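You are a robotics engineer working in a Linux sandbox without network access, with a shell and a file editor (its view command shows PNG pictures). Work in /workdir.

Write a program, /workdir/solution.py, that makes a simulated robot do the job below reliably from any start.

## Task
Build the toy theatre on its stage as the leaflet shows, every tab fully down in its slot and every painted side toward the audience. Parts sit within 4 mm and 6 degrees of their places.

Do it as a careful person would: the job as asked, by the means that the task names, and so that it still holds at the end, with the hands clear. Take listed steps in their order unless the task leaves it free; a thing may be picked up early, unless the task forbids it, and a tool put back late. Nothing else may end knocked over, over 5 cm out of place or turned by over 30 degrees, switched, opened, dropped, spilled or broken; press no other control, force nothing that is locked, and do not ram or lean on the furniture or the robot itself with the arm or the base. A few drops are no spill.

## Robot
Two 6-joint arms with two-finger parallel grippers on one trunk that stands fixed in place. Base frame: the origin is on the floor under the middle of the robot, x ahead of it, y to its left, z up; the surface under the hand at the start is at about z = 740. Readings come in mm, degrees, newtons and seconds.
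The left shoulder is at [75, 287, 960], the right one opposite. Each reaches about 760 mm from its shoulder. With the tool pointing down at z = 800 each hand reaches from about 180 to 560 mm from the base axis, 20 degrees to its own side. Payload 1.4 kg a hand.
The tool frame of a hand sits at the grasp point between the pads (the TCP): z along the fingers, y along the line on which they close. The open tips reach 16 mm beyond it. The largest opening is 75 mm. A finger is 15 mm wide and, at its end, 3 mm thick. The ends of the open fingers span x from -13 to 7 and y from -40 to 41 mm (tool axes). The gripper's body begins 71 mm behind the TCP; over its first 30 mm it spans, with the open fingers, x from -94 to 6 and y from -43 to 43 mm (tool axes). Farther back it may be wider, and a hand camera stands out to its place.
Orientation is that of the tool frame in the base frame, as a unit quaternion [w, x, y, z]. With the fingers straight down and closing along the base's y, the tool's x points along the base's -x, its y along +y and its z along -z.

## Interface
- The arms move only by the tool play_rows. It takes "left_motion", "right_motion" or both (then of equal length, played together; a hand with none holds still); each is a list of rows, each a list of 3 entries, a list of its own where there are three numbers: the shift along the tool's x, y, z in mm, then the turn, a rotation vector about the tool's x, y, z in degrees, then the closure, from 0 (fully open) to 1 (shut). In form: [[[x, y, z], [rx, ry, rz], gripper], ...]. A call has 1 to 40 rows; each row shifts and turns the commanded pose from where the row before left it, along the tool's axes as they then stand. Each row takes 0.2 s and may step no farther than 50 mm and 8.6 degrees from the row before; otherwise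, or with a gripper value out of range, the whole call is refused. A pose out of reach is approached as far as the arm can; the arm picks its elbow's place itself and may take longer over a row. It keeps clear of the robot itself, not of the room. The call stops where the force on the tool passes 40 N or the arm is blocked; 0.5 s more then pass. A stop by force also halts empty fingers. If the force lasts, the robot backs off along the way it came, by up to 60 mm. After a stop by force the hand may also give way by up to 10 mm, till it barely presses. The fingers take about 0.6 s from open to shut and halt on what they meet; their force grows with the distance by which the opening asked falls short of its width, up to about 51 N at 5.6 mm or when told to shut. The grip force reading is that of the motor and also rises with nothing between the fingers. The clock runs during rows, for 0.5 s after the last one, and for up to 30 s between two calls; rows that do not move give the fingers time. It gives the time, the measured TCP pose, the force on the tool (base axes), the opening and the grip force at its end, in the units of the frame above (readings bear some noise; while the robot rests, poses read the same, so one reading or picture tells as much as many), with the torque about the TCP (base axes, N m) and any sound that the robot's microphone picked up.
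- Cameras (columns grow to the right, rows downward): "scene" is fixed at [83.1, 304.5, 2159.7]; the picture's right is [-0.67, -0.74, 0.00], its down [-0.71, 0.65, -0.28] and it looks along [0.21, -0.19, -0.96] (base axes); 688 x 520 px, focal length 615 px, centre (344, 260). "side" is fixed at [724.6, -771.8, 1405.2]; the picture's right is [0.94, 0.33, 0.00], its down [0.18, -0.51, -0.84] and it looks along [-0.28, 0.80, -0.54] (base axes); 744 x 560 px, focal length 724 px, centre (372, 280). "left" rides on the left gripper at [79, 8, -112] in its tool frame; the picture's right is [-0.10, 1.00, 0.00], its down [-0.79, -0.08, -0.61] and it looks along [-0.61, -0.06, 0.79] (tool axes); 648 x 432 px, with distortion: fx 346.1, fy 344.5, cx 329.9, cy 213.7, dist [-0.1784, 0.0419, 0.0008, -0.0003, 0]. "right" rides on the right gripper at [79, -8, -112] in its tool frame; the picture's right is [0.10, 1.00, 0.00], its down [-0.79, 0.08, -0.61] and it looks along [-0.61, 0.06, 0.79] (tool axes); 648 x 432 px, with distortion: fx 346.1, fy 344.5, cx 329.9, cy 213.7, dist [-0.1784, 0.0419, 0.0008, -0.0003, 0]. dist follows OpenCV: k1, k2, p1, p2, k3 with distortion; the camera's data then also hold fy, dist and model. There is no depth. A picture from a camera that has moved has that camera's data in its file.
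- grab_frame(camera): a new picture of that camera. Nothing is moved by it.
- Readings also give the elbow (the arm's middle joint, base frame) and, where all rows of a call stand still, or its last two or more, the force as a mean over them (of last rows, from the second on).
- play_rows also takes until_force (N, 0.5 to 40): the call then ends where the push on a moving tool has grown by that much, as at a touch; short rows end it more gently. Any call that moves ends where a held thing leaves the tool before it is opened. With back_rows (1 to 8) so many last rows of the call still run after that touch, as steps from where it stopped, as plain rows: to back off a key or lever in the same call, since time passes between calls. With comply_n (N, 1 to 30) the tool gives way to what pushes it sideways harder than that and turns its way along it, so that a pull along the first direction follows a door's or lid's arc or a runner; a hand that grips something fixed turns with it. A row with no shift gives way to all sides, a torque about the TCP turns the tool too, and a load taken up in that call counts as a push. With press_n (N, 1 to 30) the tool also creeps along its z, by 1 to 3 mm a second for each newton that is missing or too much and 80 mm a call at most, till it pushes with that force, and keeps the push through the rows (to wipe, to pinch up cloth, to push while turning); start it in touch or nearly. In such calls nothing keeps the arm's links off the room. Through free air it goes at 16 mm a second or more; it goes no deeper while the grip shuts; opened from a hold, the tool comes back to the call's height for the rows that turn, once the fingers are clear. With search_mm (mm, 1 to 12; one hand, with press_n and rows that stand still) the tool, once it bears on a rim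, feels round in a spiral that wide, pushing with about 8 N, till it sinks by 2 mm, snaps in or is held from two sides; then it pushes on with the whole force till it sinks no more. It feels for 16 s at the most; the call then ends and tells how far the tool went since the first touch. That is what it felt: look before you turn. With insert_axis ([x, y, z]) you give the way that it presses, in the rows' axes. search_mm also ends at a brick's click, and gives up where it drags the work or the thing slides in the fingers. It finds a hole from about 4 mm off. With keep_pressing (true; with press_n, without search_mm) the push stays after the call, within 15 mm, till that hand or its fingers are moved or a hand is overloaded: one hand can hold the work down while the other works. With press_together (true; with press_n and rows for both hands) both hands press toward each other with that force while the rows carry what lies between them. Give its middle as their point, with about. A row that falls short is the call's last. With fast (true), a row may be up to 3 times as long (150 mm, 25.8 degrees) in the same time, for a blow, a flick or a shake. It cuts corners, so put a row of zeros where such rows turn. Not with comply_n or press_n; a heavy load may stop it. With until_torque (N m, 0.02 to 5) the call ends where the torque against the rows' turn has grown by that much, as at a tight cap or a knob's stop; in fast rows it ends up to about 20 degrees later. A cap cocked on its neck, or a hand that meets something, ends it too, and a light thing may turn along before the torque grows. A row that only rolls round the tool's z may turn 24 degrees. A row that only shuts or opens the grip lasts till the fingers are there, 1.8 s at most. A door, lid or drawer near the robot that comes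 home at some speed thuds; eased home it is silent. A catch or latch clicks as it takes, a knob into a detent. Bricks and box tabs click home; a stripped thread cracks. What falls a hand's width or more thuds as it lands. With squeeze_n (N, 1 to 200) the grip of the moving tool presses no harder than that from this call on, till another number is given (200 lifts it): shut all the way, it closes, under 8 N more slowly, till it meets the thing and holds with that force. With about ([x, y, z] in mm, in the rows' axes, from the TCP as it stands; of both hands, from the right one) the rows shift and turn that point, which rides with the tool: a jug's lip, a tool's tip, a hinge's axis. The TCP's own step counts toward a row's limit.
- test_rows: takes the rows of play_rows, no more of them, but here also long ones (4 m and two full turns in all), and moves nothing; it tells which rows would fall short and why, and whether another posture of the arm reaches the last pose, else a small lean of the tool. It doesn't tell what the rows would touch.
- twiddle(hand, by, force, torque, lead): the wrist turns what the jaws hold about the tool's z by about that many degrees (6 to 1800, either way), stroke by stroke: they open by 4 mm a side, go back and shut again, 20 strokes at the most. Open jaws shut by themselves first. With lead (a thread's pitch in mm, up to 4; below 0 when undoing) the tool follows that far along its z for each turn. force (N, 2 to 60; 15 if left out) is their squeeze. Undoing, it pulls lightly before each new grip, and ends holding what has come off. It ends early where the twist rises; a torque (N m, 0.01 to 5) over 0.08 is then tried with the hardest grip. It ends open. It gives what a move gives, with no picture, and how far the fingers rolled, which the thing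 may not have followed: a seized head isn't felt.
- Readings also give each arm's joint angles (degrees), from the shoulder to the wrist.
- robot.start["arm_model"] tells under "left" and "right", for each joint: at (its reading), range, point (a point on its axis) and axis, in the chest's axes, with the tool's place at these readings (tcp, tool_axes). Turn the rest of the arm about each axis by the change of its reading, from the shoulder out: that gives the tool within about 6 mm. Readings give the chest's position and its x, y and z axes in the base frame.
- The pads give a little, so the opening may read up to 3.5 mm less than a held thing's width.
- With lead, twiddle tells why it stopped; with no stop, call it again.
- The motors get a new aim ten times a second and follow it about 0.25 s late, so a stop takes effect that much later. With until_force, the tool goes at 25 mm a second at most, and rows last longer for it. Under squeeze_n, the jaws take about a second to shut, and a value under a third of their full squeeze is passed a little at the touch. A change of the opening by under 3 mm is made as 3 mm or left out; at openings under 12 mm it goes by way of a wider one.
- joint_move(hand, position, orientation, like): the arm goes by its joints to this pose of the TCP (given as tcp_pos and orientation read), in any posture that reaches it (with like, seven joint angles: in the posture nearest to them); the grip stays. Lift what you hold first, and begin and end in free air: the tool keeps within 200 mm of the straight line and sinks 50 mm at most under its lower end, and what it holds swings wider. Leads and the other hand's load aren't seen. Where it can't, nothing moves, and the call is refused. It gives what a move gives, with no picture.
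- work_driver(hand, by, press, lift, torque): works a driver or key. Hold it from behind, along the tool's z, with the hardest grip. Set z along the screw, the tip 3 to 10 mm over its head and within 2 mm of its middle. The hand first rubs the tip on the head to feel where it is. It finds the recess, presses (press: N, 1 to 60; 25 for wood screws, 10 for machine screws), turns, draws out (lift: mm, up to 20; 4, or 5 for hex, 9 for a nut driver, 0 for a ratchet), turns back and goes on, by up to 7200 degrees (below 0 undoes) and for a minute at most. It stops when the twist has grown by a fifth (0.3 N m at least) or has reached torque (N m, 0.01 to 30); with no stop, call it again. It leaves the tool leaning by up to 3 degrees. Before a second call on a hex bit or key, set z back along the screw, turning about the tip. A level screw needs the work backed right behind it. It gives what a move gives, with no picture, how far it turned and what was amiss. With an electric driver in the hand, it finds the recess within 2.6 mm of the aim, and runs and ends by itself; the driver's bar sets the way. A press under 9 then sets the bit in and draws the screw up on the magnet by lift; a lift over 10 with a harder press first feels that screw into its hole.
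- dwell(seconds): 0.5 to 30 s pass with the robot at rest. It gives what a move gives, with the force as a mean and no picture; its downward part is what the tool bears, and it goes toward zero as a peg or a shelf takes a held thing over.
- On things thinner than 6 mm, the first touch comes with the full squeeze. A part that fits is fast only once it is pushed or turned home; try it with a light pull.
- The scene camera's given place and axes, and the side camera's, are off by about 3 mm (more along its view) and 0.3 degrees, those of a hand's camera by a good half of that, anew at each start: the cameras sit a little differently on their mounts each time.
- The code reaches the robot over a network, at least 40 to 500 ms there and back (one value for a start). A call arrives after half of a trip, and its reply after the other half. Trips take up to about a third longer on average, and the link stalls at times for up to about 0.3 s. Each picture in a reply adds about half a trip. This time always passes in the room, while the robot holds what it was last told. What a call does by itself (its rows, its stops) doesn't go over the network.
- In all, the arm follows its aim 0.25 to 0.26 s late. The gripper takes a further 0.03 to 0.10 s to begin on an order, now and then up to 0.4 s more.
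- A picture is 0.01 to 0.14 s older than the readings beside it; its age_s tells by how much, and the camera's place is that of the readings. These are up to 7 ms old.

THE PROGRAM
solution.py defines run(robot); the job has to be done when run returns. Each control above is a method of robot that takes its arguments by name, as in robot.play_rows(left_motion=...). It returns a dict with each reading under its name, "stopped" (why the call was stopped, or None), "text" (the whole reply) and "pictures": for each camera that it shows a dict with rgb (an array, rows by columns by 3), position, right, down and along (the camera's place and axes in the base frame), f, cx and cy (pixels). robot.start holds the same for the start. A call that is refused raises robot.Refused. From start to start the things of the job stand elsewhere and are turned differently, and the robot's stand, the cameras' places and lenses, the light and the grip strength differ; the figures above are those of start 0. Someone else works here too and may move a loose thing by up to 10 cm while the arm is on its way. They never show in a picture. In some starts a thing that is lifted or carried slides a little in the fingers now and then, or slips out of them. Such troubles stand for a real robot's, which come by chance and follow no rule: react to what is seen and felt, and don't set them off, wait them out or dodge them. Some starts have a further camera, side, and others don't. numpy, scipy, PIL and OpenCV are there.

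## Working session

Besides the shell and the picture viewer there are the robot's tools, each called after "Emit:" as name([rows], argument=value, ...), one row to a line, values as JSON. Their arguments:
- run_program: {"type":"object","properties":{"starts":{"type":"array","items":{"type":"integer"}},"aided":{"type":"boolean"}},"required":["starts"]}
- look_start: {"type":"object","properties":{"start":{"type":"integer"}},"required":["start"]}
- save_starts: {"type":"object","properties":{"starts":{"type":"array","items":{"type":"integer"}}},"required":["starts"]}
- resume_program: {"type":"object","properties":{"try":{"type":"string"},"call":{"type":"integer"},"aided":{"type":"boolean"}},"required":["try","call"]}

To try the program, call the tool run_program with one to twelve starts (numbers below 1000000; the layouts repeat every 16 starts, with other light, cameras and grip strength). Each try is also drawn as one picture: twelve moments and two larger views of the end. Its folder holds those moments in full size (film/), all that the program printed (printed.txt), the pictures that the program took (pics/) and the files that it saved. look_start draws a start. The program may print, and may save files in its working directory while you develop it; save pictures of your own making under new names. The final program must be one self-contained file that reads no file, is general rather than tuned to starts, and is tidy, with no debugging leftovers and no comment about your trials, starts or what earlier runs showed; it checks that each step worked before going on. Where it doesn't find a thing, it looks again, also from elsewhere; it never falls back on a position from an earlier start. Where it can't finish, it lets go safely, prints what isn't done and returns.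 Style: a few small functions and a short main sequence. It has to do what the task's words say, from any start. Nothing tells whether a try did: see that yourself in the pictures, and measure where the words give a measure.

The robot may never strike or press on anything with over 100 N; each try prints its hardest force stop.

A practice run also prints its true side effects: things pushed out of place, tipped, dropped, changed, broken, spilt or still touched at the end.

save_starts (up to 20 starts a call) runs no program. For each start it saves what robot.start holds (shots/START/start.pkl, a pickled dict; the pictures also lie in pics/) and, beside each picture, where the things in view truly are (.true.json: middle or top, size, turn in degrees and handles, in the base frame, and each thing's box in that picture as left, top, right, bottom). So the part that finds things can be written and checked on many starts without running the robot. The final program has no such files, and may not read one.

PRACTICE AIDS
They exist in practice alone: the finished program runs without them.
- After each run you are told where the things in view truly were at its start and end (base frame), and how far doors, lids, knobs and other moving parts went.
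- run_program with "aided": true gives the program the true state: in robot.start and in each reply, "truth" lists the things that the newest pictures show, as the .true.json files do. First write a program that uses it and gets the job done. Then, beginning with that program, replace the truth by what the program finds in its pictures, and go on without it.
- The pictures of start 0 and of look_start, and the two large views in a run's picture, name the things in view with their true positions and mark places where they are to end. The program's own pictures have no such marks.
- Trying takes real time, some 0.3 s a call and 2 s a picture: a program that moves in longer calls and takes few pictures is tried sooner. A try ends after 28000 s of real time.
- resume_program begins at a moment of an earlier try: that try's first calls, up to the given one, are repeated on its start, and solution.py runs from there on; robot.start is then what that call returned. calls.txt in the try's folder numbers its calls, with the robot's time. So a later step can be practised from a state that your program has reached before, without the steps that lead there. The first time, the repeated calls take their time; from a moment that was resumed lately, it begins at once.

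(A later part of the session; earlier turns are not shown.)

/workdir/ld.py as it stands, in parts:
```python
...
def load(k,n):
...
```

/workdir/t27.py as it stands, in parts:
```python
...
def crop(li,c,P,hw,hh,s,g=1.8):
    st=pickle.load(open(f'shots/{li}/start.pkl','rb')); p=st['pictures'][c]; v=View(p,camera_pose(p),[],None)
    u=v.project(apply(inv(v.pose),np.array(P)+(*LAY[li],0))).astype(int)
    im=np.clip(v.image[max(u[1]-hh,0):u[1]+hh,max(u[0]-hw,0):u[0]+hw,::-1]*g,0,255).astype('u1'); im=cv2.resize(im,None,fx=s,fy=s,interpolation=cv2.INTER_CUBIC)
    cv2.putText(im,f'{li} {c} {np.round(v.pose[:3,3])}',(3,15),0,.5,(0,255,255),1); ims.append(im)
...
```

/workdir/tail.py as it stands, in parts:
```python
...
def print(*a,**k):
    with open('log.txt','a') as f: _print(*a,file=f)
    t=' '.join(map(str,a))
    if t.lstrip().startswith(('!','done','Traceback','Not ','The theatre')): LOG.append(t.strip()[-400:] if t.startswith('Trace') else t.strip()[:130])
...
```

Emit:
run_program(starts=[161,164,166,169,176,178,181,183,184,186,187,188])

```text
start 161: the program ran to its end; ended at 1929 s after 567 calls; force stops 0; side effects: none; picture: runs/041_start161/film.png
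truly, at the start (base frame, mm): toy stage middle [388.0, 21.0, 760.0], turned -92.0 degrees; cream bridge middle [371.0, 354.0, 795.0], turned -92.0 degrees; black gondola middle [314.0, 253.0, 781.0], turned -92.0 degrees; teal wave strip middle [261.0, 348.0, 771.0], turned -92.0 degrees; red harlequin figure middle [299.0, -287.0, 791.0], turned -92.0 degrees; pink lady figure middle [298.0, -343.0, 791.0], turned -92.0 degrees; white clown figure middle [302.0, -175.0, 794.0], turned -92.0 degrees; black doctor figure middle [301.0, -232.0, 792.0], turned -92.0 degrees; orange house middle [423.0, 232.0, 822.0], turned -92.0 degrees; pink house middle [426.0, 322.0, 822.0], turned -92.0 degrees; blue backdrop middle [482.0, 301.0, 829.0], turned -92.0 degrees; left red curtain middle [467.0, -193.0, 822.0], turned -92.0 degrees; right red curtain middle [465.0, -273.0, 822.0], turned -92.0 degrees; gold mask crest middle [245.0, -257.0, 784.0], turned -92.0 degrees; striped column middle [409.0, -307.0, 829.0], turned -92.0 degrees; striped column middle [408.0, -354.0, 829.0], turned -92.0 degrees
truly, at the end (base frame, mm): toy stage middle [388.0, 21.0, 760.0], turned -92.0 degrees; cream bridge middle [446.0, 20.0, 800.0], turned -92.0 degrees; black gondola middle [418.0, 19.0, 786.0], turned -92.0 degrees; teal wave strip middle [390.0, 21.0, 776.0], turned -92.0 degrees; red harlequin figure middle [363.0, 76.0, 796.0], turned -92.0 degrees; pink lady figure middle [362.0, 39.0, 796.0], turned -92.0 degrees; white clown figure middle [361.0, 3.0, 799.0], turned -92.0 degrees; black doctor figure middle [360.0, -33.0, 797.0], turned -92.0 degrees; orange house middle [448.0, 103.0, 827.0], turned -92.0 degrees; pink house middle [447.0, -65.0, 827.0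], turned -92.0 degrees; blue backdrop middle [474.0, 19.0, 834.0], turned -92.0 degrees; left red curtain middle [336.0, 114.0, 827.0], turned -92.0 degrees; right red curtain middle [331.0, -69.0, 827.0], turned -92.0 degrees; gold mask crest middle [306.0, 23.0, 939.0], turned -92.0 degrees; striped column middle [309.0, 139.0, 834.0], turned -91.0 degrees; striped column middle [303.0, -93.0, 834.0], turned -92.0 degrees
The theatre is built.

start 164: the program ran to its end; ended at 1719 s after 531 calls; force stops 0; side effects: none; picture: runs/041_start164/film.png
truly, at the start (base frame, mm): toy stage middle [388.0, 46.0, 760.0], turned -91.0 degrees; cream bridge middle [371.0, 379.0, 795.0], turned -91.0 degrees; black gondola middle [313.0, 277.0, 781.0], turned -91.0 degrees; teal wave strip middle [260.0, 373.0, 771.0], turned -91.0 degrees; red harlequin figure middle [300.0, -262.0, 791.0], turned -91.0 degrees; pink lady figure middle [299.0, -318.0, 791.0], turned -91.0 degrees; white clown figure middle [303.0, -150.0, 794.0], turned -91.0 degrees; black doctor figure middle [301.0, -207.0, 792.0], turned -91.0 degrees; orange house middle [423.0, 257.0, 822.0], turned -91.0 degrees; pink house middle [425.0, 347.0, 822.0], turned -91.0 degrees; blue backdrop middle [481.0, 326.0, 829.0], turned -91.0 degrees; left red curtain middle [467.0, -168.0, 822.0], turned -91.0 degrees; right red curtain middle [466.0, -248.0, 822.0], turned -91.0 degrees; gold mask crest middle [246.0, -233.0, 784.0], turned -91.0 degrees; striped column middle [410.0, -282.0, 829.0], turned -91.0 degrees; striped column middle [409.0, -329.0, 829.0], turned -91.0 degrees
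truly, at the end (base frame, mm): toy stage middle [388.0, 46.0, 760.0], turned -91.0 degrees; cream bridge middle [446.0, 44.0, 800.0], turned -91.0 degrees; black gondola middle [418.0, 45.0, 786.0], turned -91.0 degrees; teal wave strip middle [389.0, 45.0, 776.0], turned -91.0 degrees; red harlequin figure middle [363.0, 100.0, 796.0], turned -91.0 degrees; pink lady figure middle [362.0, 64.0, 796.0], turned -91.0 degrees; white clown figure middle [361.0, 28.0, 799.0], turned -91.0 degrees; black doctor figure middle [360.0, -8.0, 797.0], turned -91.0 degrees; orange house middle [448.0, 129.0, 827.0], turned -91.0 degrees; pink house middle [443.0, -39.0, 827.0], turned -91.0 degrees; blue backdrop middle [474.0, 44.0, 834.0], turned -91.0 degrees; left red curtain middle [336.0, 139.0, 827.0], turned -92.0 degrees; right red curtain middle [335.0, -45.0, 827.0], turned -91.0 degrees; gold mask crest middle [306.0, 48.0, 939.0], turned -91.0 degrees; striped column middle [308.0, 164.0, 834.0], turned -91.0 degrees; striped column middle [303.0, -68.0, 834.0], turned -91.0 degrees
The theatre is built.

start 166: the program ran to its end; ended at 1813 s after 576 calls; force stops 0; side effects: none; picture: runs/041_start166/film.png
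truly, at the start (base frame, mm): toy stage middle [429.0, 57.0, 760.0], turned -90.0 degrees; cream bridge middle [406.0, 389.0, 795.0], turned -90.0 degrees; black gondola middle [351.0, 287.0, 781.0], turned -90.0 degrees; teal wave strip middle [296.0, 381.0, 771.0], turned -90.0 degrees; red harlequin figure middle [347.0, -253.0, 791.0], turned -90.0 degrees; pink lady figure middle [347.0, -309.0, 791.0], turned -90.0 degrees; white clown figure middle [348.0, -141.0, 794.0], turned -90.0 degrees; black doctor figure middle [348.0, -198.0, 792.0], turned -90.0 degrees; orange house middle [461.0, 268.0, 822.0], turned -90.0 degrees; pink house middle [461.0, 358.0, 822.0], turned -90.0 degrees; blue backdrop middle [518.0, 338.0, 829.0], turned -90.0 degrees; left red curtain middle [513.0, -156.0, 822.0], turned -90.0 degrees; right red curtain middle [512.0, -236.0, 822.0], turned -90.0 degrees; gold mask crest middle [292.0, -225.0, 784.0], turned -90.0 degrees; striped column middle [457.0, -271.0, 829.0], turned -90.0 degrees; striped column middle [457.0, -318.0, 829.0], turned -90.0 degrees
truly, at the end (base frame, mm): toy stage middle [429.0, 57.0, 760.0], turned -90.0 degrees; cream bridge middle [488.0, 56.0, 800.0], turned -90.0 degrees; black gondola middle [459.0, 56.0, 786.0], turned -90.0 degrees; teal wave strip middle [431.0, 56.0, 776.0], turned -91.0 degrees; red harlequin figure middle [404.0, 111.0, 796.0], turned -91.0 degrees; pink lady figure middle [404.0, 74.0, 796.0], turned -90.0 degrees; white clown figure middle [403.0, 38.0, 799.0], turned -91.0 degrees; black doctor figure middle [403.0, 2.0, 797.0], turned -91.0 degrees; orange house middle [485.0, 140.0, 827.0], turned -90.0 degrees; pink house middle [490.0, -28.0, 827.0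], turned -90.0 degrees; blue backdrop middle [515.0, 56.0, 834.0], turned -90.0 degrees; left red curtain middle [376.0, 149.0, 827.0], turned -91.0 degrees; right red curtain middle [375.0, -34.0, 827.0], turned -90.0 degrees; gold mask crest middle [347.0, 57.0, 939.0], turned -90.0 degrees; striped column middle [348.0, 173.0, 834.0], turned -91.0 degrees; striped column middle [346.0, -59.0, 834.0], turned -90.0 degrees
The theatre is built.

start 169: the program ran to its end; ended at 2257 s after 698 calls; force stops 0; side effects: none; picture: runs/041_start169/film.png
truly, at the start (base frame, mm): toy stage middle [439.0, -2.0, 760.0], turned -91.0 degrees; cream bridge middle [420.0, 330.0, 795.0], turned -91.0 degrees; black gondola middle [363.0, 229.0, 781.0], turned -91.0 degrees; teal wave strip middle [310.0, 324.0, 771.0], turned -91.0 degrees; red harlequin figure middle [354.0, -311.0, 791.0], turned -91.0 degrees; pink lady figure middle [354.0, -367.0, 791.0], turned -91.0 degrees; white clown figure middle [356.0, -199.0, 794.0], turned -91.0 degrees; black doctor figure middle [355.0, -255.0, 792.0], turned -91.0 degrees; orange house middle [473.0, 210.0, 822.0], turned -91.0 degrees; pink house middle [474.0, 300.0, 822.0], turned -91.0 degrees; blue backdrop middle [531.0, 279.0, 829.0], turned -91.0 degrees; left red curtain middle [521.0, -215.0, 822.0], turned -91.0 degrees; right red curtain middle [520.0, -295.0, 822.0], turned -91.0 degrees; gold mask crest middle [300.0, -282.0, 784.0], turned -91.0 degrees; striped column middle [464.0, -329.0, 829.0], turned -91.0 degrees; striped column middle [463.0, -376.0, 829.0], turned -91.0 degrees
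truly, at the end (base frame, mm): toy stage middle [406.0, -1.0, 760.0], turned -93.0 degrees; cream bridge middle [464.0, -4.0, 800.0], turned -93.0 degrees; black gondola middle [436.0, -3.0, 786.0], turned -93.0 degrees; teal wave strip middle [408.0, -2.0, 776.0], turned -93.0 degrees; red harlequin figure middle [383.0, 54.0, 796.0], turned -93.0 degrees; pink lady figure middle [381.0, 18.0, 796.0], turned -93.0 degrees; white clown figure middle [379.0, -18.0, 799.0], turned -93.0 degrees; black doctor figure middle [377.0, -55.0, 797.0], turned -93.0 degrees; orange house middle [468.0, 80.0, 827.0], turned -93.0 degrees; pink house middle [456.0, -87.0, 827.0], turned -93.0 degrees; blue backdrop middle [492.0, -5.0, 834.0], turned -92.0 degrees; left red curtain middle [356.0, 94.0, 827.0], turned -93.0 degrees; right red curtain middle [348.0, -90.0, 827.0], turned -93.0 degrees; gold mask crest middle [325.0, 4.0, 939.0], turned -93.0 degrees; striped column middle [329.0, 119.0, 834.0], turned -92.0 degrees; striped column middle [319.0, -113.0, 834.0], turned -90.0 degrees
set_part right column: the right column is not seen where it should be
set_part right column: the right column is not seen where it should be
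The theatre is built.

start 176: the program ran to its end; ended at 2344 s after 876 calls; force stops 0; side effects: none; picture: runs/041_start176/film.png
truly, at the start (base frame, mm): toy stage middle [485.0, 40.0, 760.0], turned -90.0 degrees; cream bridge middle [460.0, 372.0, 795.0], turned -90.0 degrees; black gondola middle [405.0, 270.0, 781.0], turned -90.0 degrees; teal wave strip middle [350.0, 364.0, 771.0], turned -90.0 degrees; red harlequin figure middle [405.0, -270.0, 791.0], turned -90.0 degrees; pink lady figure middle [405.0, -326.0, 791.0], turned -90.0 degrees; white clown figure middle [405.0, -158.0, 794.0], turned -90.0 degrees; black doctor figure middle [405.0, -215.0, 792.0], turned -90.0 degrees; orange house middle [515.0, 252.0, 822.0], turned -90.0 degrees; pink house middle [515.0, 342.0, 822.0], turned -90.0 degrees; blue backdrop middle [572.0, 322.0, 829.0], turned -90.0 degrees; left red curtain middle [570.0, -172.0, 822.0], turned -90.0 degrees; right red curtain middle [570.0, -252.0, 822.0], turned -90.0 degrees; gold mask crest middle [350.0, -242.0, 784.0], turned -90.0 degrees; striped column middle [515.0, -287.0, 829.0], turned -90.0 degrees; striped column middle [515.0, -334.0, 829.0], turned -90.0 degrees
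truly, at the end (base frame, mm): toy stage middle [452.0, 37.0, 760.0], turned -91.0 degrees; cream bridge middle [510.0, 36.0, 800.0], turned -91.0 degrees; black gondola middle [482.0, 36.0, 786.0], turned -91.0 degrees; teal wave strip middle [454.0, 36.0, 776.0], turned -91.0 degrees; red harlequin figure middle [427.0, 91.0, 796.0], turned -91.0 degrees; pink lady figure middle [427.0, 55.0, 796.0], turned -91.0 degrees; white clown figure middle [426.0, 19.0, 799.0], turned -91.0 degrees; black doctor figure middle [426.0, -17.0, 797.0], turned -91.0 degrees; orange house middle [511.0, 120.0, 827.0], turned -91.0 degrees; pink house middle [509.0, -48.0, 827.0], turned -91.0 degrees; blue backdrop middle [540.0, 36.0, 834.0], turned -91.0 degrees; left red curtain middle [403.0, 130.0, 827.0], turned -91.0 degrees; right red curtain middle [397.0, -54.0, 827.0], turned -91.0 degrees; gold mask crest middle [371.0, 38.0, 939.0], turned -91.0 degrees; striped column middle [372.0, 154.0, 834.0], turned -91.0 degrees; striped column middle [369.0, -78.0, 834.0], turned -91.0 degrees
The theatre is built.

start 178: the program ran to its end; ended at 2104 s after 749 calls; force stops 0; side effects: none; picture: runs/041_start178/film.png
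truly, at the start (base frame, mm): toy stage middle [490.0, -4.0, 760.0], turned -90.0 degrees; cream bridge middle [466.0, 328.0, 795.0], turned -90.0 degrees; black gondola middle [410.0, 226.0, 781.0], turned -90.0 degrees; teal wave strip middle [356.0, 320.0, 771.0], turned -90.0 degrees; red harlequin figure middle [410.0, -314.0, 791.0], turned -90.0 degrees; pink lady figure middle [410.0, -370.0, 791.0], turned -90.0 degrees; white clown figure middle [410.0, -202.0, 794.0], turned -90.0 degrees; black doctor figure middle [410.0, -259.0, 792.0], turned -90.0 degrees; orange house middle [520.0, 208.0, 822.0], turned -90.0 degrees; pink house middle [521.0, 298.0, 822.0], turned -90.0 degrees; blue backdrop middle [577.0, 278.0, 829.0], turned -90.0 degrees; left red curtain middle [575.0, -216.0, 822.0], turned -90.0 degrees; right red curtain middle [575.0, -296.0, 822.0], turned -90.0 degrees; gold mask crest middle [355.0, -286.0, 784.0], turned -90.0 degrees; striped column middle [520.0, -331.0, 829.0], turned -90.0 degrees; striped column middle [520.0, -378.0, 829.0], turned -90.0 degrees
truly, at the end (base frame, mm): toy stage middle [472.0, -11.0, 760.0], turned -88.0 degrees; cream bridge middle [530.0, -9.0, 800.0], turned -88.0 degrees; black gondola middle [502.0, -10.0, 786.0], turned -88.0 degrees; teal wave strip middle [474.0, -11.0, 776.0], turned -88.0 degrees; red harlequin figure middle [444.0, 42.0, 796.0], turned -88.0 degrees; pink lady figure middle [445.0, 6.0, 796.0], turned -88.0 degrees; white clown figure middle [446.0, -30.0, 799.0], turned -88.0 degrees; black doctor figure middle [447.0, -66.0, 797.0], turned -88.0 degrees; orange house middle [527.0, 75.0, 827.0], turned -88.0 degrees; pink house middle [532.0, -93.0,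 827.0], turned -88.0 degrees; blue backdrop middle [560.0, -8.0, 834.0], turned -88.0 degrees; left red curtain middle [418.0, 80.0, 827.0], turned -88.0 degrees; right red curtain middle [424.0, -104.0, 827.0], turned -88.0 degrees; gold mask crest middle [390.0, -13.0, 939.0], turned -88.0 degrees; striped column middle [386.0, 103.0, 834.0], turned -94.0 degrees; striped column middle [393.0, -129.0, 834.0], turned -90.0 degrees
The theatre is built.

start 181: the program ran to its end; ended at 1802 s after 610 calls; force stops 0; side effects: none; picture: runs/041_start181/film.png
truly, at the start (base frame, mm): toy stage middle [446.0, -85.0, 760.0], turned -90.0 degrees; cream bridge middle [421.0, 247.0, 795.0], turned -90.0 degrees; black gondola middle [366.0, 145.0, 781.0], turned -90.0 degrees; teal wave strip middle [311.0, 239.0, 771.0], turned -90.0 degrees; red harlequin figure middle [365.0, -395.0, 791.0], turned -90.0 degrees; pink lady figure middle [365.0, -451.0, 791.0], turned -90.0 degrees; white clown figure middle [366.0, -283.0, 794.0], turned -90.0 degrees; black doctor figure middle [365.0, -339.0, 792.0], turned -90.0 degrees; orange house middle [476.0, 127.0, 822.0], turned -90.0 degrees; pink house middle [476.0, 217.0, 822.0], turned -90.0 degrees; blue backdrop middle [533.0, 197.0, 829.0], turned -90.0 degrees; left red curtain middle [531.0, -297.0, 822.0], turned -90.0 degrees; right red curtain middle [530.0, -376.0, 822.0], turned -90.0 degrees; gold mask crest middle [310.0, -366.0, 784.0], turned -90.0 degrees; striped column middle [475.0, -412.0, 829.0], turned -90.0 degrees; striped column middle [475.0, -459.0, 829.0], turned -90.0 degrees
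truly, at the end (base frame, mm): toy stage middle [446.0, -85.0, 760.0], turned -90.0 degrees; cream bridge middle [504.0, -85.0, 800.0], turned -90.0 degrees; black gondola middle [476.0, -85.0, 786.0], turned -90.0 degrees; teal wave strip middle [448.0, -86.0, 776.0], turned -90.0 degrees; red harlequin figure middle [420.0, -31.0, 796.0], turned -90.0 degrees; pink lady figure middle [420.0, -68.0, 796.0], turned -90.0 degrees; white clown figure middle [420.0, -103.0, 799.0], turned -90.0 degrees; black doctor figure middle [420.0, -139.0, 797.0], turned -90.0 degrees; orange house middle [504.0, -1.0, 827.0], turned -90.0 degrees; pink house middle [507.0, -169.0, 827.0], turned -90.0 degrees; blue backdrop middle [532.0, -85.0, 834.0], turned -90.0 degrees; left red curtain middle [392.0, 7.0, 827.0], turned -90.0 degrees; right red curtain middle [392.0, -177.0, 827.0], turned -90.0 degrees; gold mask crest middle [365.0, -85.0, 939.0], turned -90.0 degrees; striped column middle [364.0, 31.0, 834.0], turned -90.0 degrees; striped column middle [364.0, -201.0, 834.0], turned -90.0 degrees
The theatre is built.

start 183: the program ran to its end; ended at 2348 s after 818 calls; force stops 0; side effects: none; picture: runs/041_start183/film.png
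truly, at the start (base frame, mm): toy stage middle [480.0, 154.0, 760.0], turned -90.0 degrees; cream bridge middle [453.0, 486.0, 795.0], turned -90.0 degrees; black gondola middle [399.0, 383.0, 781.0], turned -90.0 degrees; teal wave strip middle [343.0, 477.0, 771.0], turned -90.0 degrees; red harlequin figure middle [402.0, -157.0, 791.0], turned -90.0 degrees; pink lady figure middle [403.0, -213.0, 791.0], turned -90.0 degrees; white clown figure middle [402.0, -45.0, 794.0], turned -90.0 degrees; black doctor figure middle [402.0, -101.0, 792.0], turned -90.0 degrees; orange house middle [509.0, 366.0, 822.0], turned -90.0 degrees; pink house middle [508.0, 456.0, 822.0], turned -90.0 degrees; blue backdrop middle [565.0, 436.0, 829.0], turned -90.0 degrees; left red curtain middle [567.0, -58.0, 822.0], turned -90.0 degrees; right red curtain middle [567.0, -138.0, 822.0], turned -90.0 degrees; gold mask crest middle [347.0, -129.0, 784.0], turned -90.0 degrees; striped column middle [512.0, -173.0, 829.0], turned -90.0 degrees; striped column middle [513.0, -220.0, 829.0], turned -90.0 degrees
truly, at the end (base frame, mm): toy stage middle [449.0, 154.0, 760.0], turned -89.0 degrees; cream bridge middle [507.0, 155.0, 800.0], turned -89.0 degrees; black gondola middle [479.0, 154.0, 786.0], turned -89.0 degrees; teal wave strip middle [451.0, 153.0, 776.0], turned -89.0 degrees; red harlequin figure middle [422.0, 208.0, 796.0], turned -89.0 degrees; pink lady figure middle [423.0, 172.0, 796.0], turned -89.0 degrees; white clown figure middle [423.0, 135.0, 799.0], turned -89.0 degrees; black doctor figure middle [424.0, 99.0, 797.0], turned -89.0 degrees; orange house middle [506.0, 238.0, 827.0], turned -89.0 degrees; pink house middle [510.0, 71.0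, 827.0], turned -89.0 degrees; blue backdrop middle [537.0, 155.0, 834.0], turned -89.0 degrees; left red curtain middle [394.0, 246.0, 827.0], turned -89.0 degrees; right red curtain middle [396.0, 62.0, 827.0], turned -89.0 degrees; gold mask crest middle [367.0, 152.0, 939.0], turned -89.0 degrees; striped column middle [366.0, 269.0, 834.0], turned -88.0 degrees; striped column middle [369.0, 37.0, 834.0], turned -91.0 degrees
The theatre is built.

start 184: the program ran to its end; ended at 2147 s after 685 calls; force stops 0; side effects: none; picture: runs/041_start184/film.png
truly, at the start (base frame, mm): toy stage middle [484.0, 132.0, 760.0], turned -90.0 degrees; cream bridge middle [460.0, 464.0, 795.0], turned -90.0 degrees; black gondola middle [405.0, 361.0, 781.0], turned -90.0 degrees; teal wave strip middle [350.0, 456.0, 771.0], turned -90.0 degrees; red harlequin figure middle [404.0, -178.0, 791.0], turned -90.0 degrees; pink lady figure middle [404.0, -235.0, 791.0], turned -90.0 degrees; white clown figure middle [404.0, -67.0, 794.0], turned -90.0 degrees; black doctor figure middle [404.0, -123.0, 792.0], turned -90.0 degrees; orange house middle [515.0, 344.0, 822.0], turned -90.0 degrees; pink house middle [515.0, 434.0, 822.0], turned -90.0 degrees; blue backdrop middle [572.0, 414.0, 829.0], turned -90.0 degrees; left red curtain middle [569.0, -80.0, 822.0], turned -90.0 degrees; right red curtain middle [569.0, -160.0, 822.0], turned -90.0 degrees; gold mask crest middle [349.0, -150.0, 784.0], turned -90.0 degrees; striped column middle [514.0, -195.0, 829.0], turned -90.0 degrees; striped column middle [514.0, -242.0, 829.0], turned -90.0 degrees
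truly, at the end (base frame, mm): toy stage middle [455.0, 132.0, 760.0], turned -90.0 degrees; cream bridge middle [513.0, 131.0, 800.0], turned -90.0 degrees; black gondola middle [485.0, 131.0, 786.0], turned -90.0 degrees; teal wave strip middle [456.0, 132.0, 776.0], turned -90.0 degrees; red harlequin figure middle [429.0, 186.0, 796.0], turned -90.0 degrees; pink lady figure middle [429.0, 149.0, 796.0], turned -91.0 degrees; white clown figure middle [428.0, 113.0, 799.0], turned -90.0 degrees; black doctor figure middle [429.0, 77.0, 797.0], turned -90.0 degrees; orange house middle [513.0, 215.0, 827.0], turned -90.0 degrees; pink house middle [513.0, 47.0, 827.0], turned -90.0 degrees; blue backdrop middle [545.0, 131.0, 834.0], turned -90.0 degrees; left red curtain middle [401.0, 224.0, 827.0], turned -90.0 degrees; right red curtain middle [400.0, 40.0, 827.0], turned -90.0 degrees; gold mask crest middle [347.0, -146.0, 784.0], turned -89.0 degrees; striped column middle [373.0, 248.0, 834.0], turned -89.0 degrees; striped column middle [373.0, 16.0, 834.0], turned -94.0 degrees
set_beam beam: neither the beam's slot nor its pattern is seen
set_beam beam: neither the beam's slot nor its pattern is seen
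set_beam beam: neither the beam's slot nor its pattern is seen
set_beam beam: neither the beam's slot nor its pattern is seen
Not in place: beam, crest

start 186: the program ran to its end; ended at 2262 s after 859 calls; force stops 0; side effects: none; picture: runs/041_start186/film.png
truly, at the start (base frame, mm): toy stage middle [523.0, 52.0, 760.0], turned -90.0 degrees; cream bridge middle [496.0, 384.0, 795.0], turned -90.0 degrees; black gondola middle [442.0, 281.0, 781.0], turned -90.0 degrees; teal wave strip middle [386.0, 374.0, 771.0], turned -90.0 degrees; red harlequin figure middle [446.0, -259.0, 791.0], turned -90.0 degrees; pink lady figure middle [446.0, -315.0, 791.0], turned -90.0 degrees; white clown figure middle [445.0, -147.0, 794.0], turned -90.0 degrees; black doctor figure middle [445.0, -204.0, 792.0], turned -90.0 degrees; orange house middle [552.0, 264.0, 822.0], turned -90.0 degrees; pink house middle [551.0, 354.0, 822.0], turned -90.0 degrees; blue backdrop middle [608.0, 334.0, 829.0], turned -90.0 degrees; left red curtain middle [610.0, -160.0, 822.0], turned -90.0 degrees; right red curtain middle [611.0, -239.0, 822.0], turned -90.0 degrees; gold mask crest middle [391.0, -231.0, 784.0], turned -90.0 degrees; striped column middle [556.0, -275.0, 829.0], turned -90.0 degrees; striped column middle [556.0, -322.0, 829.0], turned -90.0 degrees
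truly, at the end (base frame, mm): toy stage middle [496.0, 51.0, 760.0], turned -90.0 degrees; cream bridge middle [554.0, 51.0, 800.0], turned -90.0 degrees; black gondola middle [526.0, 51.0, 786.0], turned -90.0 degrees; teal wave strip middle [498.0, 51.0, 776.0], turned -90.0 degrees; red harlequin figure middle [470.0, 105.0, 796.0], turned -89.0 degrees; pink lady figure middle [470.0, 69.0, 796.0], turned -90.0 degrees; white clown figure middle [470.0, 27.0, 802.0], turned -90.0 degrees; black doctor figure middle [470.0, -4.0, 797.0], turned -90.0 degrees; orange house middle [550.0, 135.0, 827.0], turned -90.0 degrees; pink house middle [551.0, -32.0, 827.0], turned -90.0 degrees; blue backdrop middle [584.0, 52.0, 834.0], turned -90.0 degrees; left red curtain middle [445.0, 143.0, 827.0], turned -90.0 degrees; right red curtain middle [443.0, -41.0, 827.0], turned -90.0 degrees; gold mask crest middle [415.0, 52.0, 939.0], turned -90.0 degrees; striped column middle [413.0, 167.0, 834.0], turned -89.0 degrees; striped column middle [415.0, -65.0, 834.0], turned -92.0 degrees
The theatre is built.

start 187: the program ran to its end; ended at 1882 s after 600 calls; force stops 0; side effects: none; picture: runs/041_start187/film.png
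truly, at the start (base frame, mm): toy stage middle [439.0, 112.0, 760.0], turned -90.0 degrees; cream bridge middle [415.0, 444.0, 795.0], turned -90.0 degrees; black gondola middle [360.0, 342.0, 781.0], turned -90.0 degrees; teal wave strip middle [305.0, 436.0, 771.0], turned -90.0 degrees; red harlequin figure middle [357.0, -198.0, 791.0], turned -90.0 degrees; pink lady figure middle [357.0, -254.0, 791.0], turned -90.0 degrees; white clown figure middle [358.0, -86.0, 794.0], turned -90.0 degrees; black doctor figure middle [358.0, -143.0, 792.0], turned -90.0 degrees; orange house middle [469.0, 324.0, 822.0], turned -90.0 degrees; pink house middle [470.0, 414.0, 822.0], turned -90.0 degrees; blue backdrop middle [526.0, 393.0, 829.0], turned -90.0 degrees; left red curtain middle [523.0, -101.0, 822.0], turned -90.0 degrees; right red curtain middle [522.0, -180.0, 822.0], turned -90.0 degrees; gold mask crest middle [303.0, -170.0, 784.0], turned -90.0 degrees; striped column middle [467.0, -215.0, 829.0], turned -90.0 degrees; striped column middle [467.0, -262.0, 829.0], turned -90.0 degrees
truly, at the end (base frame, mm): toy stage middle [439.0, 112.0, 760.0], turned -90.0 degrees; cream bridge middle [497.0, 112.0, 800.0], turned -90.0 degrees; black gondola middle [469.0, 111.0, 786.0], turned -90.0 degrees; teal wave strip middle [441.0, 111.0, 776.0], turned -90.0 degrees; red harlequin figure middle [413.0, 165.0, 796.0], turned -90.0 degrees; pink lady figure middle [413.0, 130.0, 796.0], turned -91.0 degrees; white clown figure middle [413.0, 93.0, 799.0], turned -90.0 degrees; black doctor figure middle [412.0, 57.0, 797.0], turned -90.0 degrees; orange house middle [501.0, 195.0, 827.0], turned -90.0 degrees; pink house middle [496.0, 28.0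, 827.0], turned -90.0 degrees; blue backdrop middle [525.0, 111.0, 834.0], turned -90.0 degrees; left red curtain middle [385.0, 204.0, 827.0], turned -91.0 degrees; right red curtain middle [385.0, 20.0, 827.0], turned -91.0 degrees; gold mask crest middle [357.0, 111.0, 939.0], turned -90.0 degrees; striped column middle [357.0, 228.0, 834.0], turned -92.0 degrees; striped column middle [356.0, -4.0, 834.0], turned -90.0 degrees
The theatre is built.

start 188: the program ran to its end; ended at 2610 s after 857 calls; force stops 0; side effects: none; picture: runs/041_start188/film.png
truly, at the start (base frame, mm): toy stage middle [529.0, 111.0, 760.0], turned -89.0 degrees; cream bridge middle [499.0, 443.0, 795.0], turned -89.0 degrees; black gondola middle [446.0, 339.0, 781.0], turned -89.0 degrees; teal wave strip middle [389.0, 433.0, 771.0], turned -89.0 degrees; red harlequin figure middle [455.0, -200.0, 791.0], turned -89.0 degrees; pink lady figure middle [456.0, -256.0, 791.0], turned -89.0 degrees; white clown figure middle [453.0, -89.0, 794.0], turned -89.0 degrees; black doctor figure middle [454.0, -145.0, 792.0], turned -89.0 degrees; orange house middle [556.0, 324.0, 822.0], turned -89.0 degrees; pink house middle [554.0, 414.0, 822.0], turned -89.0 degrees; blue backdrop middle [612.0, 395.0, 829.0], turned -89.0 degrees; left red curtain middle [618.0, -99.0, 822.0], turned -89.0 degrees; right red curtain middle [619.0, -179.0, 822.0], turned -89.0 degrees; gold mask crest middle [399.0, -173.0, 784.0], turned -89.0 degrees; striped column middle [565.0, -215.0, 829.0], turned -89.0 degrees; striped column middle [566.0, -262.0, 829.0], turned -89.0 degrees
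truly, at the end (base frame, mm): toy stage middle [493.0, 106.0, 760.0], turned -88.0 degrees; cream bridge middle [551.0, 108.0, 800.0], turned -88.0 degrees; black gondola middle [523.0, 107.0, 786.0], turned -88.0 degrees; teal wave strip middle [495.0, 106.0, 776.0], turned -88.0 degrees; red harlequin figure middle [466.0, 159.0, 796.0], turned -88.0 degrees; pink lady figure middle [467.0, 123.0, 796.0], turned -88.0 degrees; white clown figure middle [468.0, 86.0, 799.0], turned -88.0 degrees; black doctor figure middle [469.0, 51.0, 797.0], turned -88.0 degrees; orange house middle [549.0, 192.0, 827.0], turned -88.0 degrees; pink house middle [554.0, 24.0, 827.0], turned -88.0 degrees; blue backdrop middle [581.0, 109.0, 834.0], turned -88.0 degrees; left red curtain middle [437.0, 196.0, 827.0], turned -88.0 degrees; right red curtain middle [445.0, 13.0, 827.0], turned -88.0 degrees; gold mask crest middle [411.0, 103.0, 939.0], turned -88.0 degrees; striped column middle [408.0, 220.0, 834.0], turned -90.0 degrees; striped column middle [415.0, -12.0, 834.0], turned -88.0 degrees
The theatre is built.
```

```bash
cd /workdir; ls runs/041_start184/pics | grep png | sort -n | tail -24 | tr '\n' ' '; python3 - <<'EOF'
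import cv2,numpy as np,glob,os
fs=sorted(glob.glob('runs/041_start184/pics/*.png'),key=lambda f:int(os.path.basename(f).split('_')[0]))
sc=[f for f in fs if 'scene' in f][-3:-2]; i0=fs.index([f for f in fs if 'scene' in f][-8])
hand=[f for f in fs[i0:] if 'scene' not in f][:5]
t=[]
for f in sc+hand:
    im=cv2.imread(f)
    if 'scene' in f: im=cv2.resize(im[40:400,20:560],(648,432),interpolation=cv2.INTER_CUBIC)
    cv2.putText(im,os.path.basename(f),(5,425),0,0.8,(0,255,255),2); t.append(im)
while len(t)<6: t.append(t[0]*0)
cv2.imwrite('v/b184.png',np.vstack([np.hstack(t[j:j+2]) for j in (0,2,4)]))
EOF
```

```text
627_right.png 628_left.png 632_right.png 633_left.png 641_right.png 642_left.png 646_left.png 651_right.png 656_scene.png 658_left.png 664_scene.png 665_scene.png 667_left.png 673_scene.png 674_scene.png 676_left.png 682_scene.png 683_scene.png 685_left.png 693_left.png 717_left.png 722_right.png 740_right.png 743_scene.png 
```

View /workdir/v/b184.png

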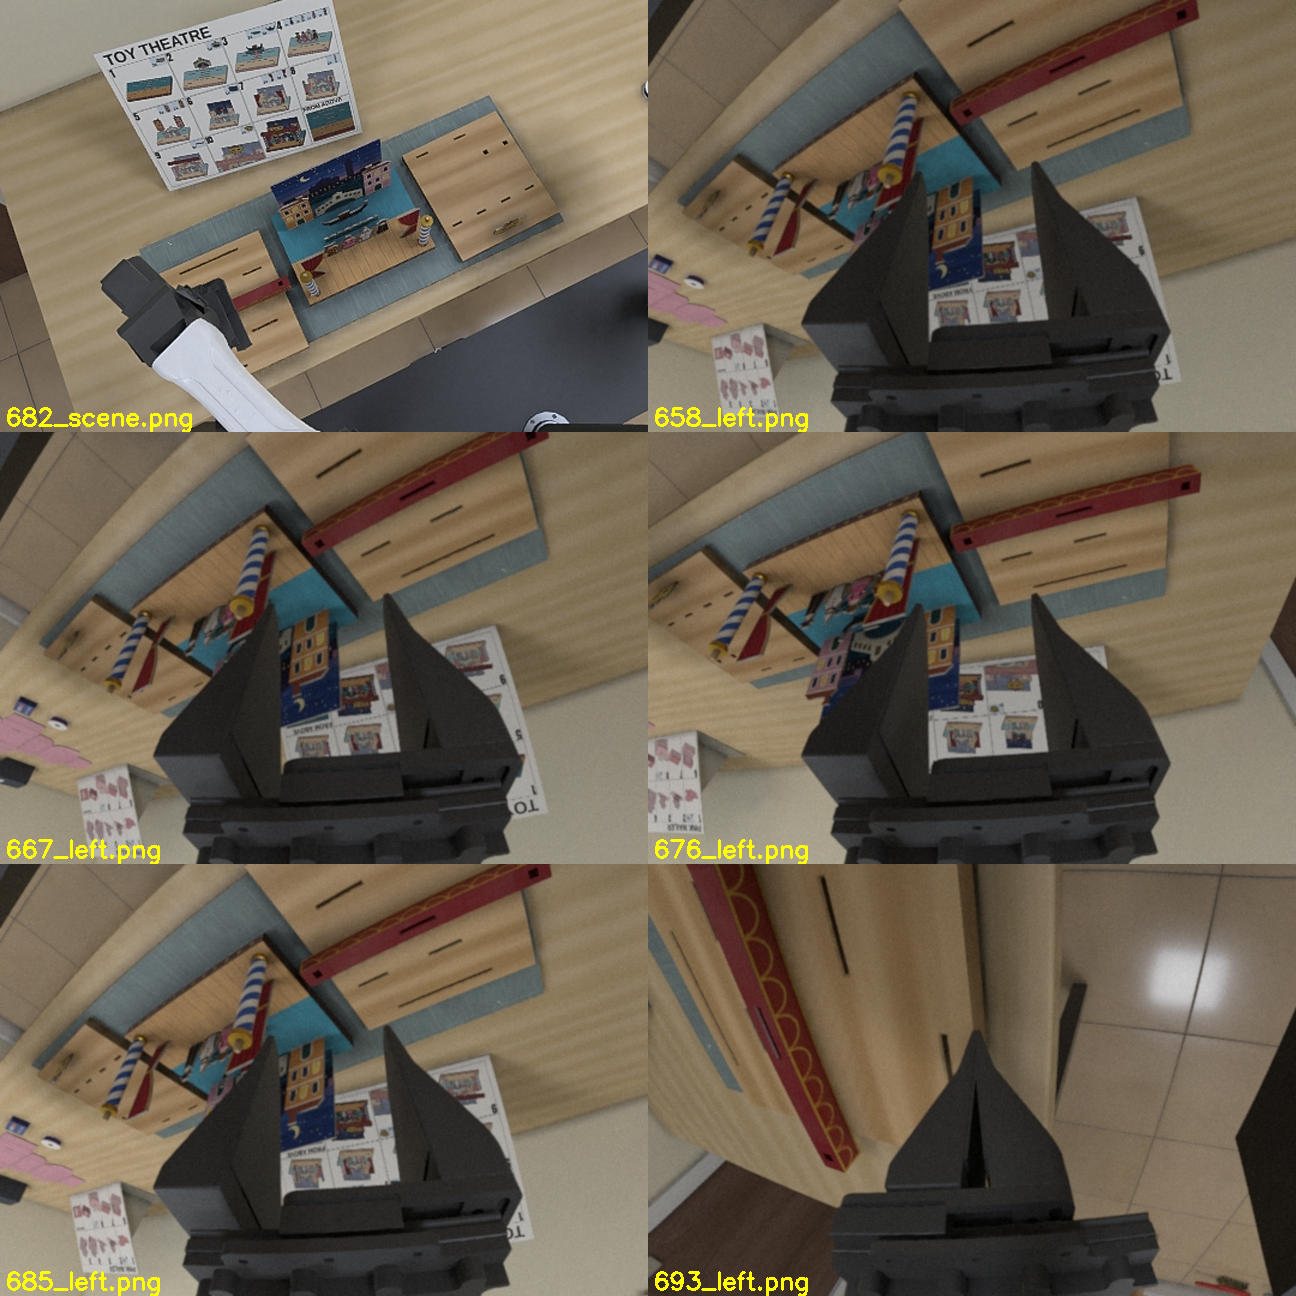

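```bash
cd /workdir && cat > crop186.py <<'EOF'
import glob,json,numpy as np,cv2,os,sys
run=sys.argv[1]; lo,hi=int(sys.argv[2]),int(sys.argv[3]); tgt=np.array(eval(sys.argv[4]),float)
fs=sorted(glob.glob('runs/%s/pics/*.png'%run),key=lambda f:int(os.path.basename(f).split('_')[0]))
tiles=[]
for f in fs:
    n=int(os.path.basename(f).split('_')[0])
    if not lo<=n<=hi or 'scene' in f: continue
    j=json.load(open(f[:-3]+'json')); p=np.array(j['position']); R=np.array([j['right'],j['down'],j['along']])
    t=tgt-p; d=np.linalg.norm(t); a=t/d
    if a[0]<0.25 or (R@a)[2]<0.72 or (R@a)[1]>0.25: continue
    r=np.cross(a,(0,0,1)); r/=np.linalg.norm(r); dn=np.cross(a,r)
    W,H=320,200; u,v=np.meshgrid((np.arange(W)-W/2)*0.6,(np.arange(H)-H/2)*0.6)
    P=(t+u[...,None]*r+v[...,None]*dn)@R.T
    K=np.array([[j['f'],0,j['cx']],[0,j['fy'],j['cy']],[0,0,1]])
    px=cv2.projectPoints(P.reshape(-1,3),np.zeros(3),np.zeros(3),K,np.array(j['dist']))[0].reshape(H,W,2).astype('f4')
    im=cv2.remap(cv2.imread(f),px,None,cv2.INTER_CUBIC); im=cv2.convertScaleAbs(im,alpha=1.3)
    cv2.putText(im,os.path.basename(f)[:-4],(3,14),0,0.5,(0,255,255),1); tiles.append(im)
print(len(tiles))
if len(tiles)>24: tiles=[tiles[i] for i in np.linspace(0,len(tiles)-1,24).astype(int)]
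while len(tiles)%4: tiles.append(tiles[0]*0)
cv2.imwrite('v/crop.png',np.vstack([np.hstack(tiles[i:i+4]) for i in range(0,len(tiles),4)]))
EOF
python3 crop186.py 041_start186 330 950 "(410,45,800)"; ls runs/041_start186/pics | grep png | sort -n | tail -50 | tr '\n' ' '
```

```text
56
608_right.png 609_left.png 615_right.png 616_left.png 619_right.png 630_right.png 631_left.png 634_right.png 635_left.png 641_right.png 642_left.png 646_left.png 651_right.png 656_scene.png 657_left.png 659_left.png 669_left.png 670_right.png 673_left.png 674_right.png 678_left.png 679_right.png 685_left.png 686_right.png 692_left.png 695_right.png 707_right.png 708_left.png 712_right.png 713_left.png 720_right.png 721_left.png 726_left.png 751_left.png 755_left.png 781_left.png 783_left.png 808_left.png 812_right.png 837_right.png 839_right.png 862_right.png 865_scene.png 869_right.png 882_scene.png 886_right.png 902_scene.png 906_right.png 919_scene.png 920_scene.png 
```

View /workdir/v/crop.png

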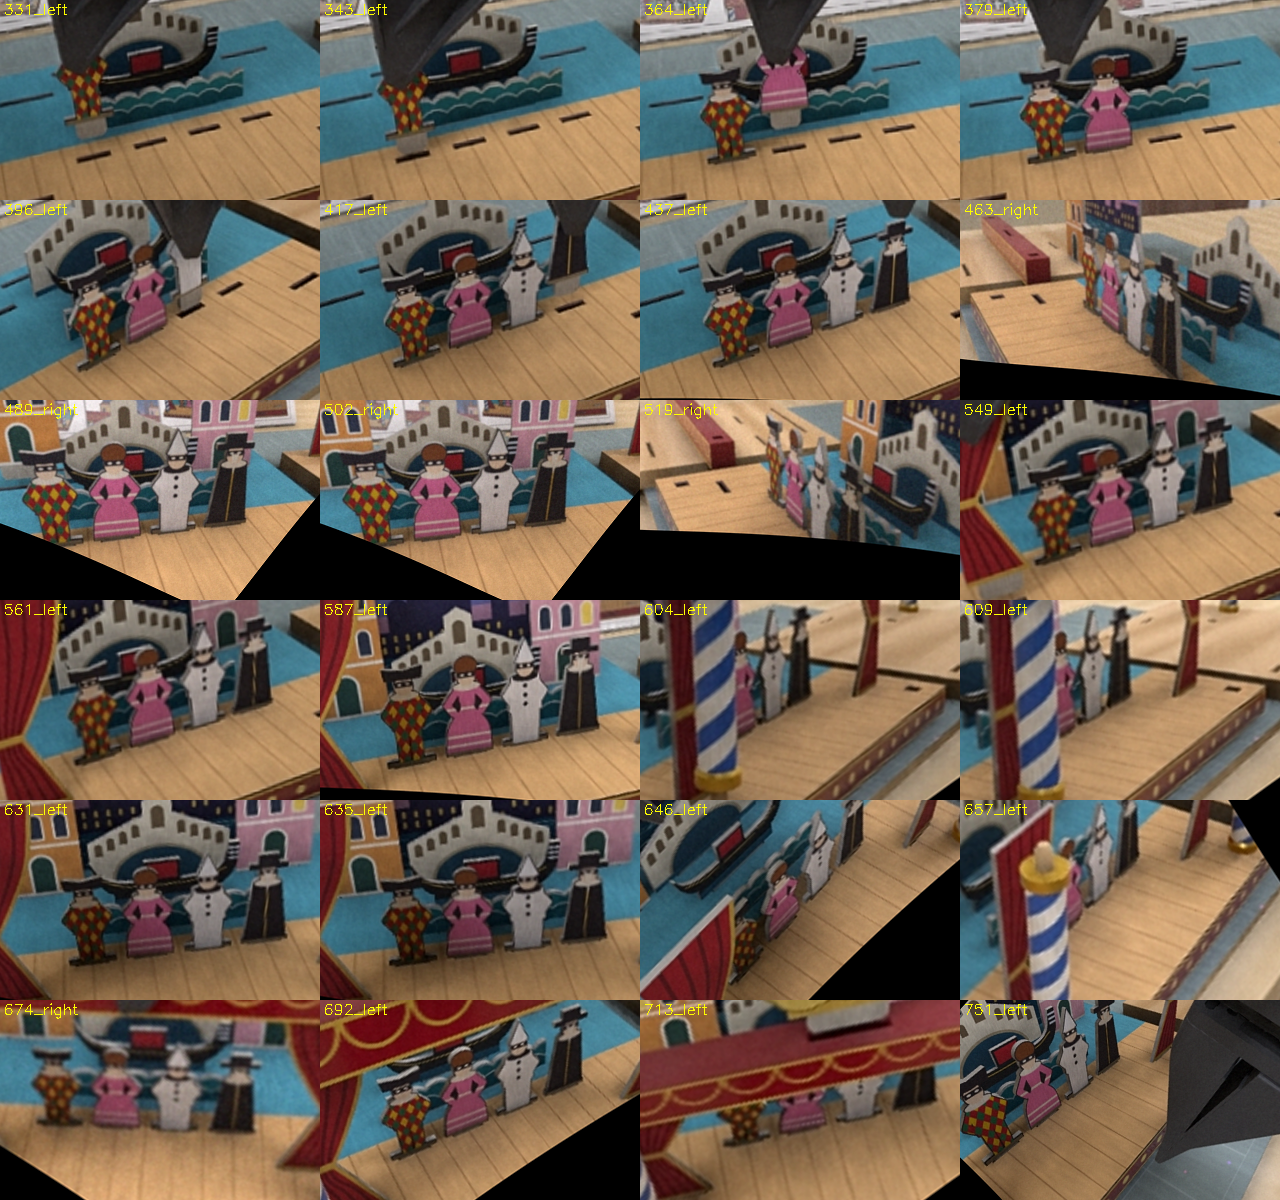

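```bash
cd /workdir && python3 - <<'EOF'
import cv2,numpy as np,glob,os
t=[]
for f in '726_left 751_left 755_left 781_left 869_right 886_right'.split():
    im=cv2.imread('runs/041_start186/pics/%s.png'%f); im=cv2.convertScaleAbs(im,alpha=1.3)
    cv2.putText(im,f,(5,425),0,0.8,(0,255,255),2); t.append(im)
cv2.imwrite('v/b186.png',np.vstack([np.hstack(t[j:j+2]) for j in (0,2,4)]))
import json
t=[]
for f in '656 865 882 902 919 920'.split():
    j=json.load(open('runs/041_start186/pics/%s_scene.json'%f)); R=np.array([j['right'],j['down'],j['along']])
    p=R@(np.array((410 if f=='656' else 470,50,800))-j['position']); u,v=(p[:2]/p[2]*j['f']+(j['cx'],j['cy'])).astype(int)
    im=cv2.imread('runs/041_start186/pics/%s_scene.png'%f)[v-45:v+45,u-53:u+53]; im=cv2.resize(im,None,fx=4,fy=4,interpolation=cv2.INTER_CUBIC)
    cv2.putText(im,f,(5,25),0,0.8,(0,255,255),2); t.append(im)
cv2.imwrite('v/b186s.png',np.vstack([np.hstack(t[j:j+3]) for j in (0,3)]))
EOF
ls runs/041_start186/film; tail -5 runs/041_start186/calls.txt
```

```text
00_0s.png
01_54s.png
02_151s.png
03_250s.png
04_385s.png
05_622s.png
06_942s.png
07_1173s.png
08_1457s.png
09_1756s.png
10_2201s.png
11_2262s.png
855 2249.8 s play_rows
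856 2258.4 s play_rows
857 2260.2 s play_rows
858 2260.3 s grab_frame
859 2261.5 s grab_frame
```

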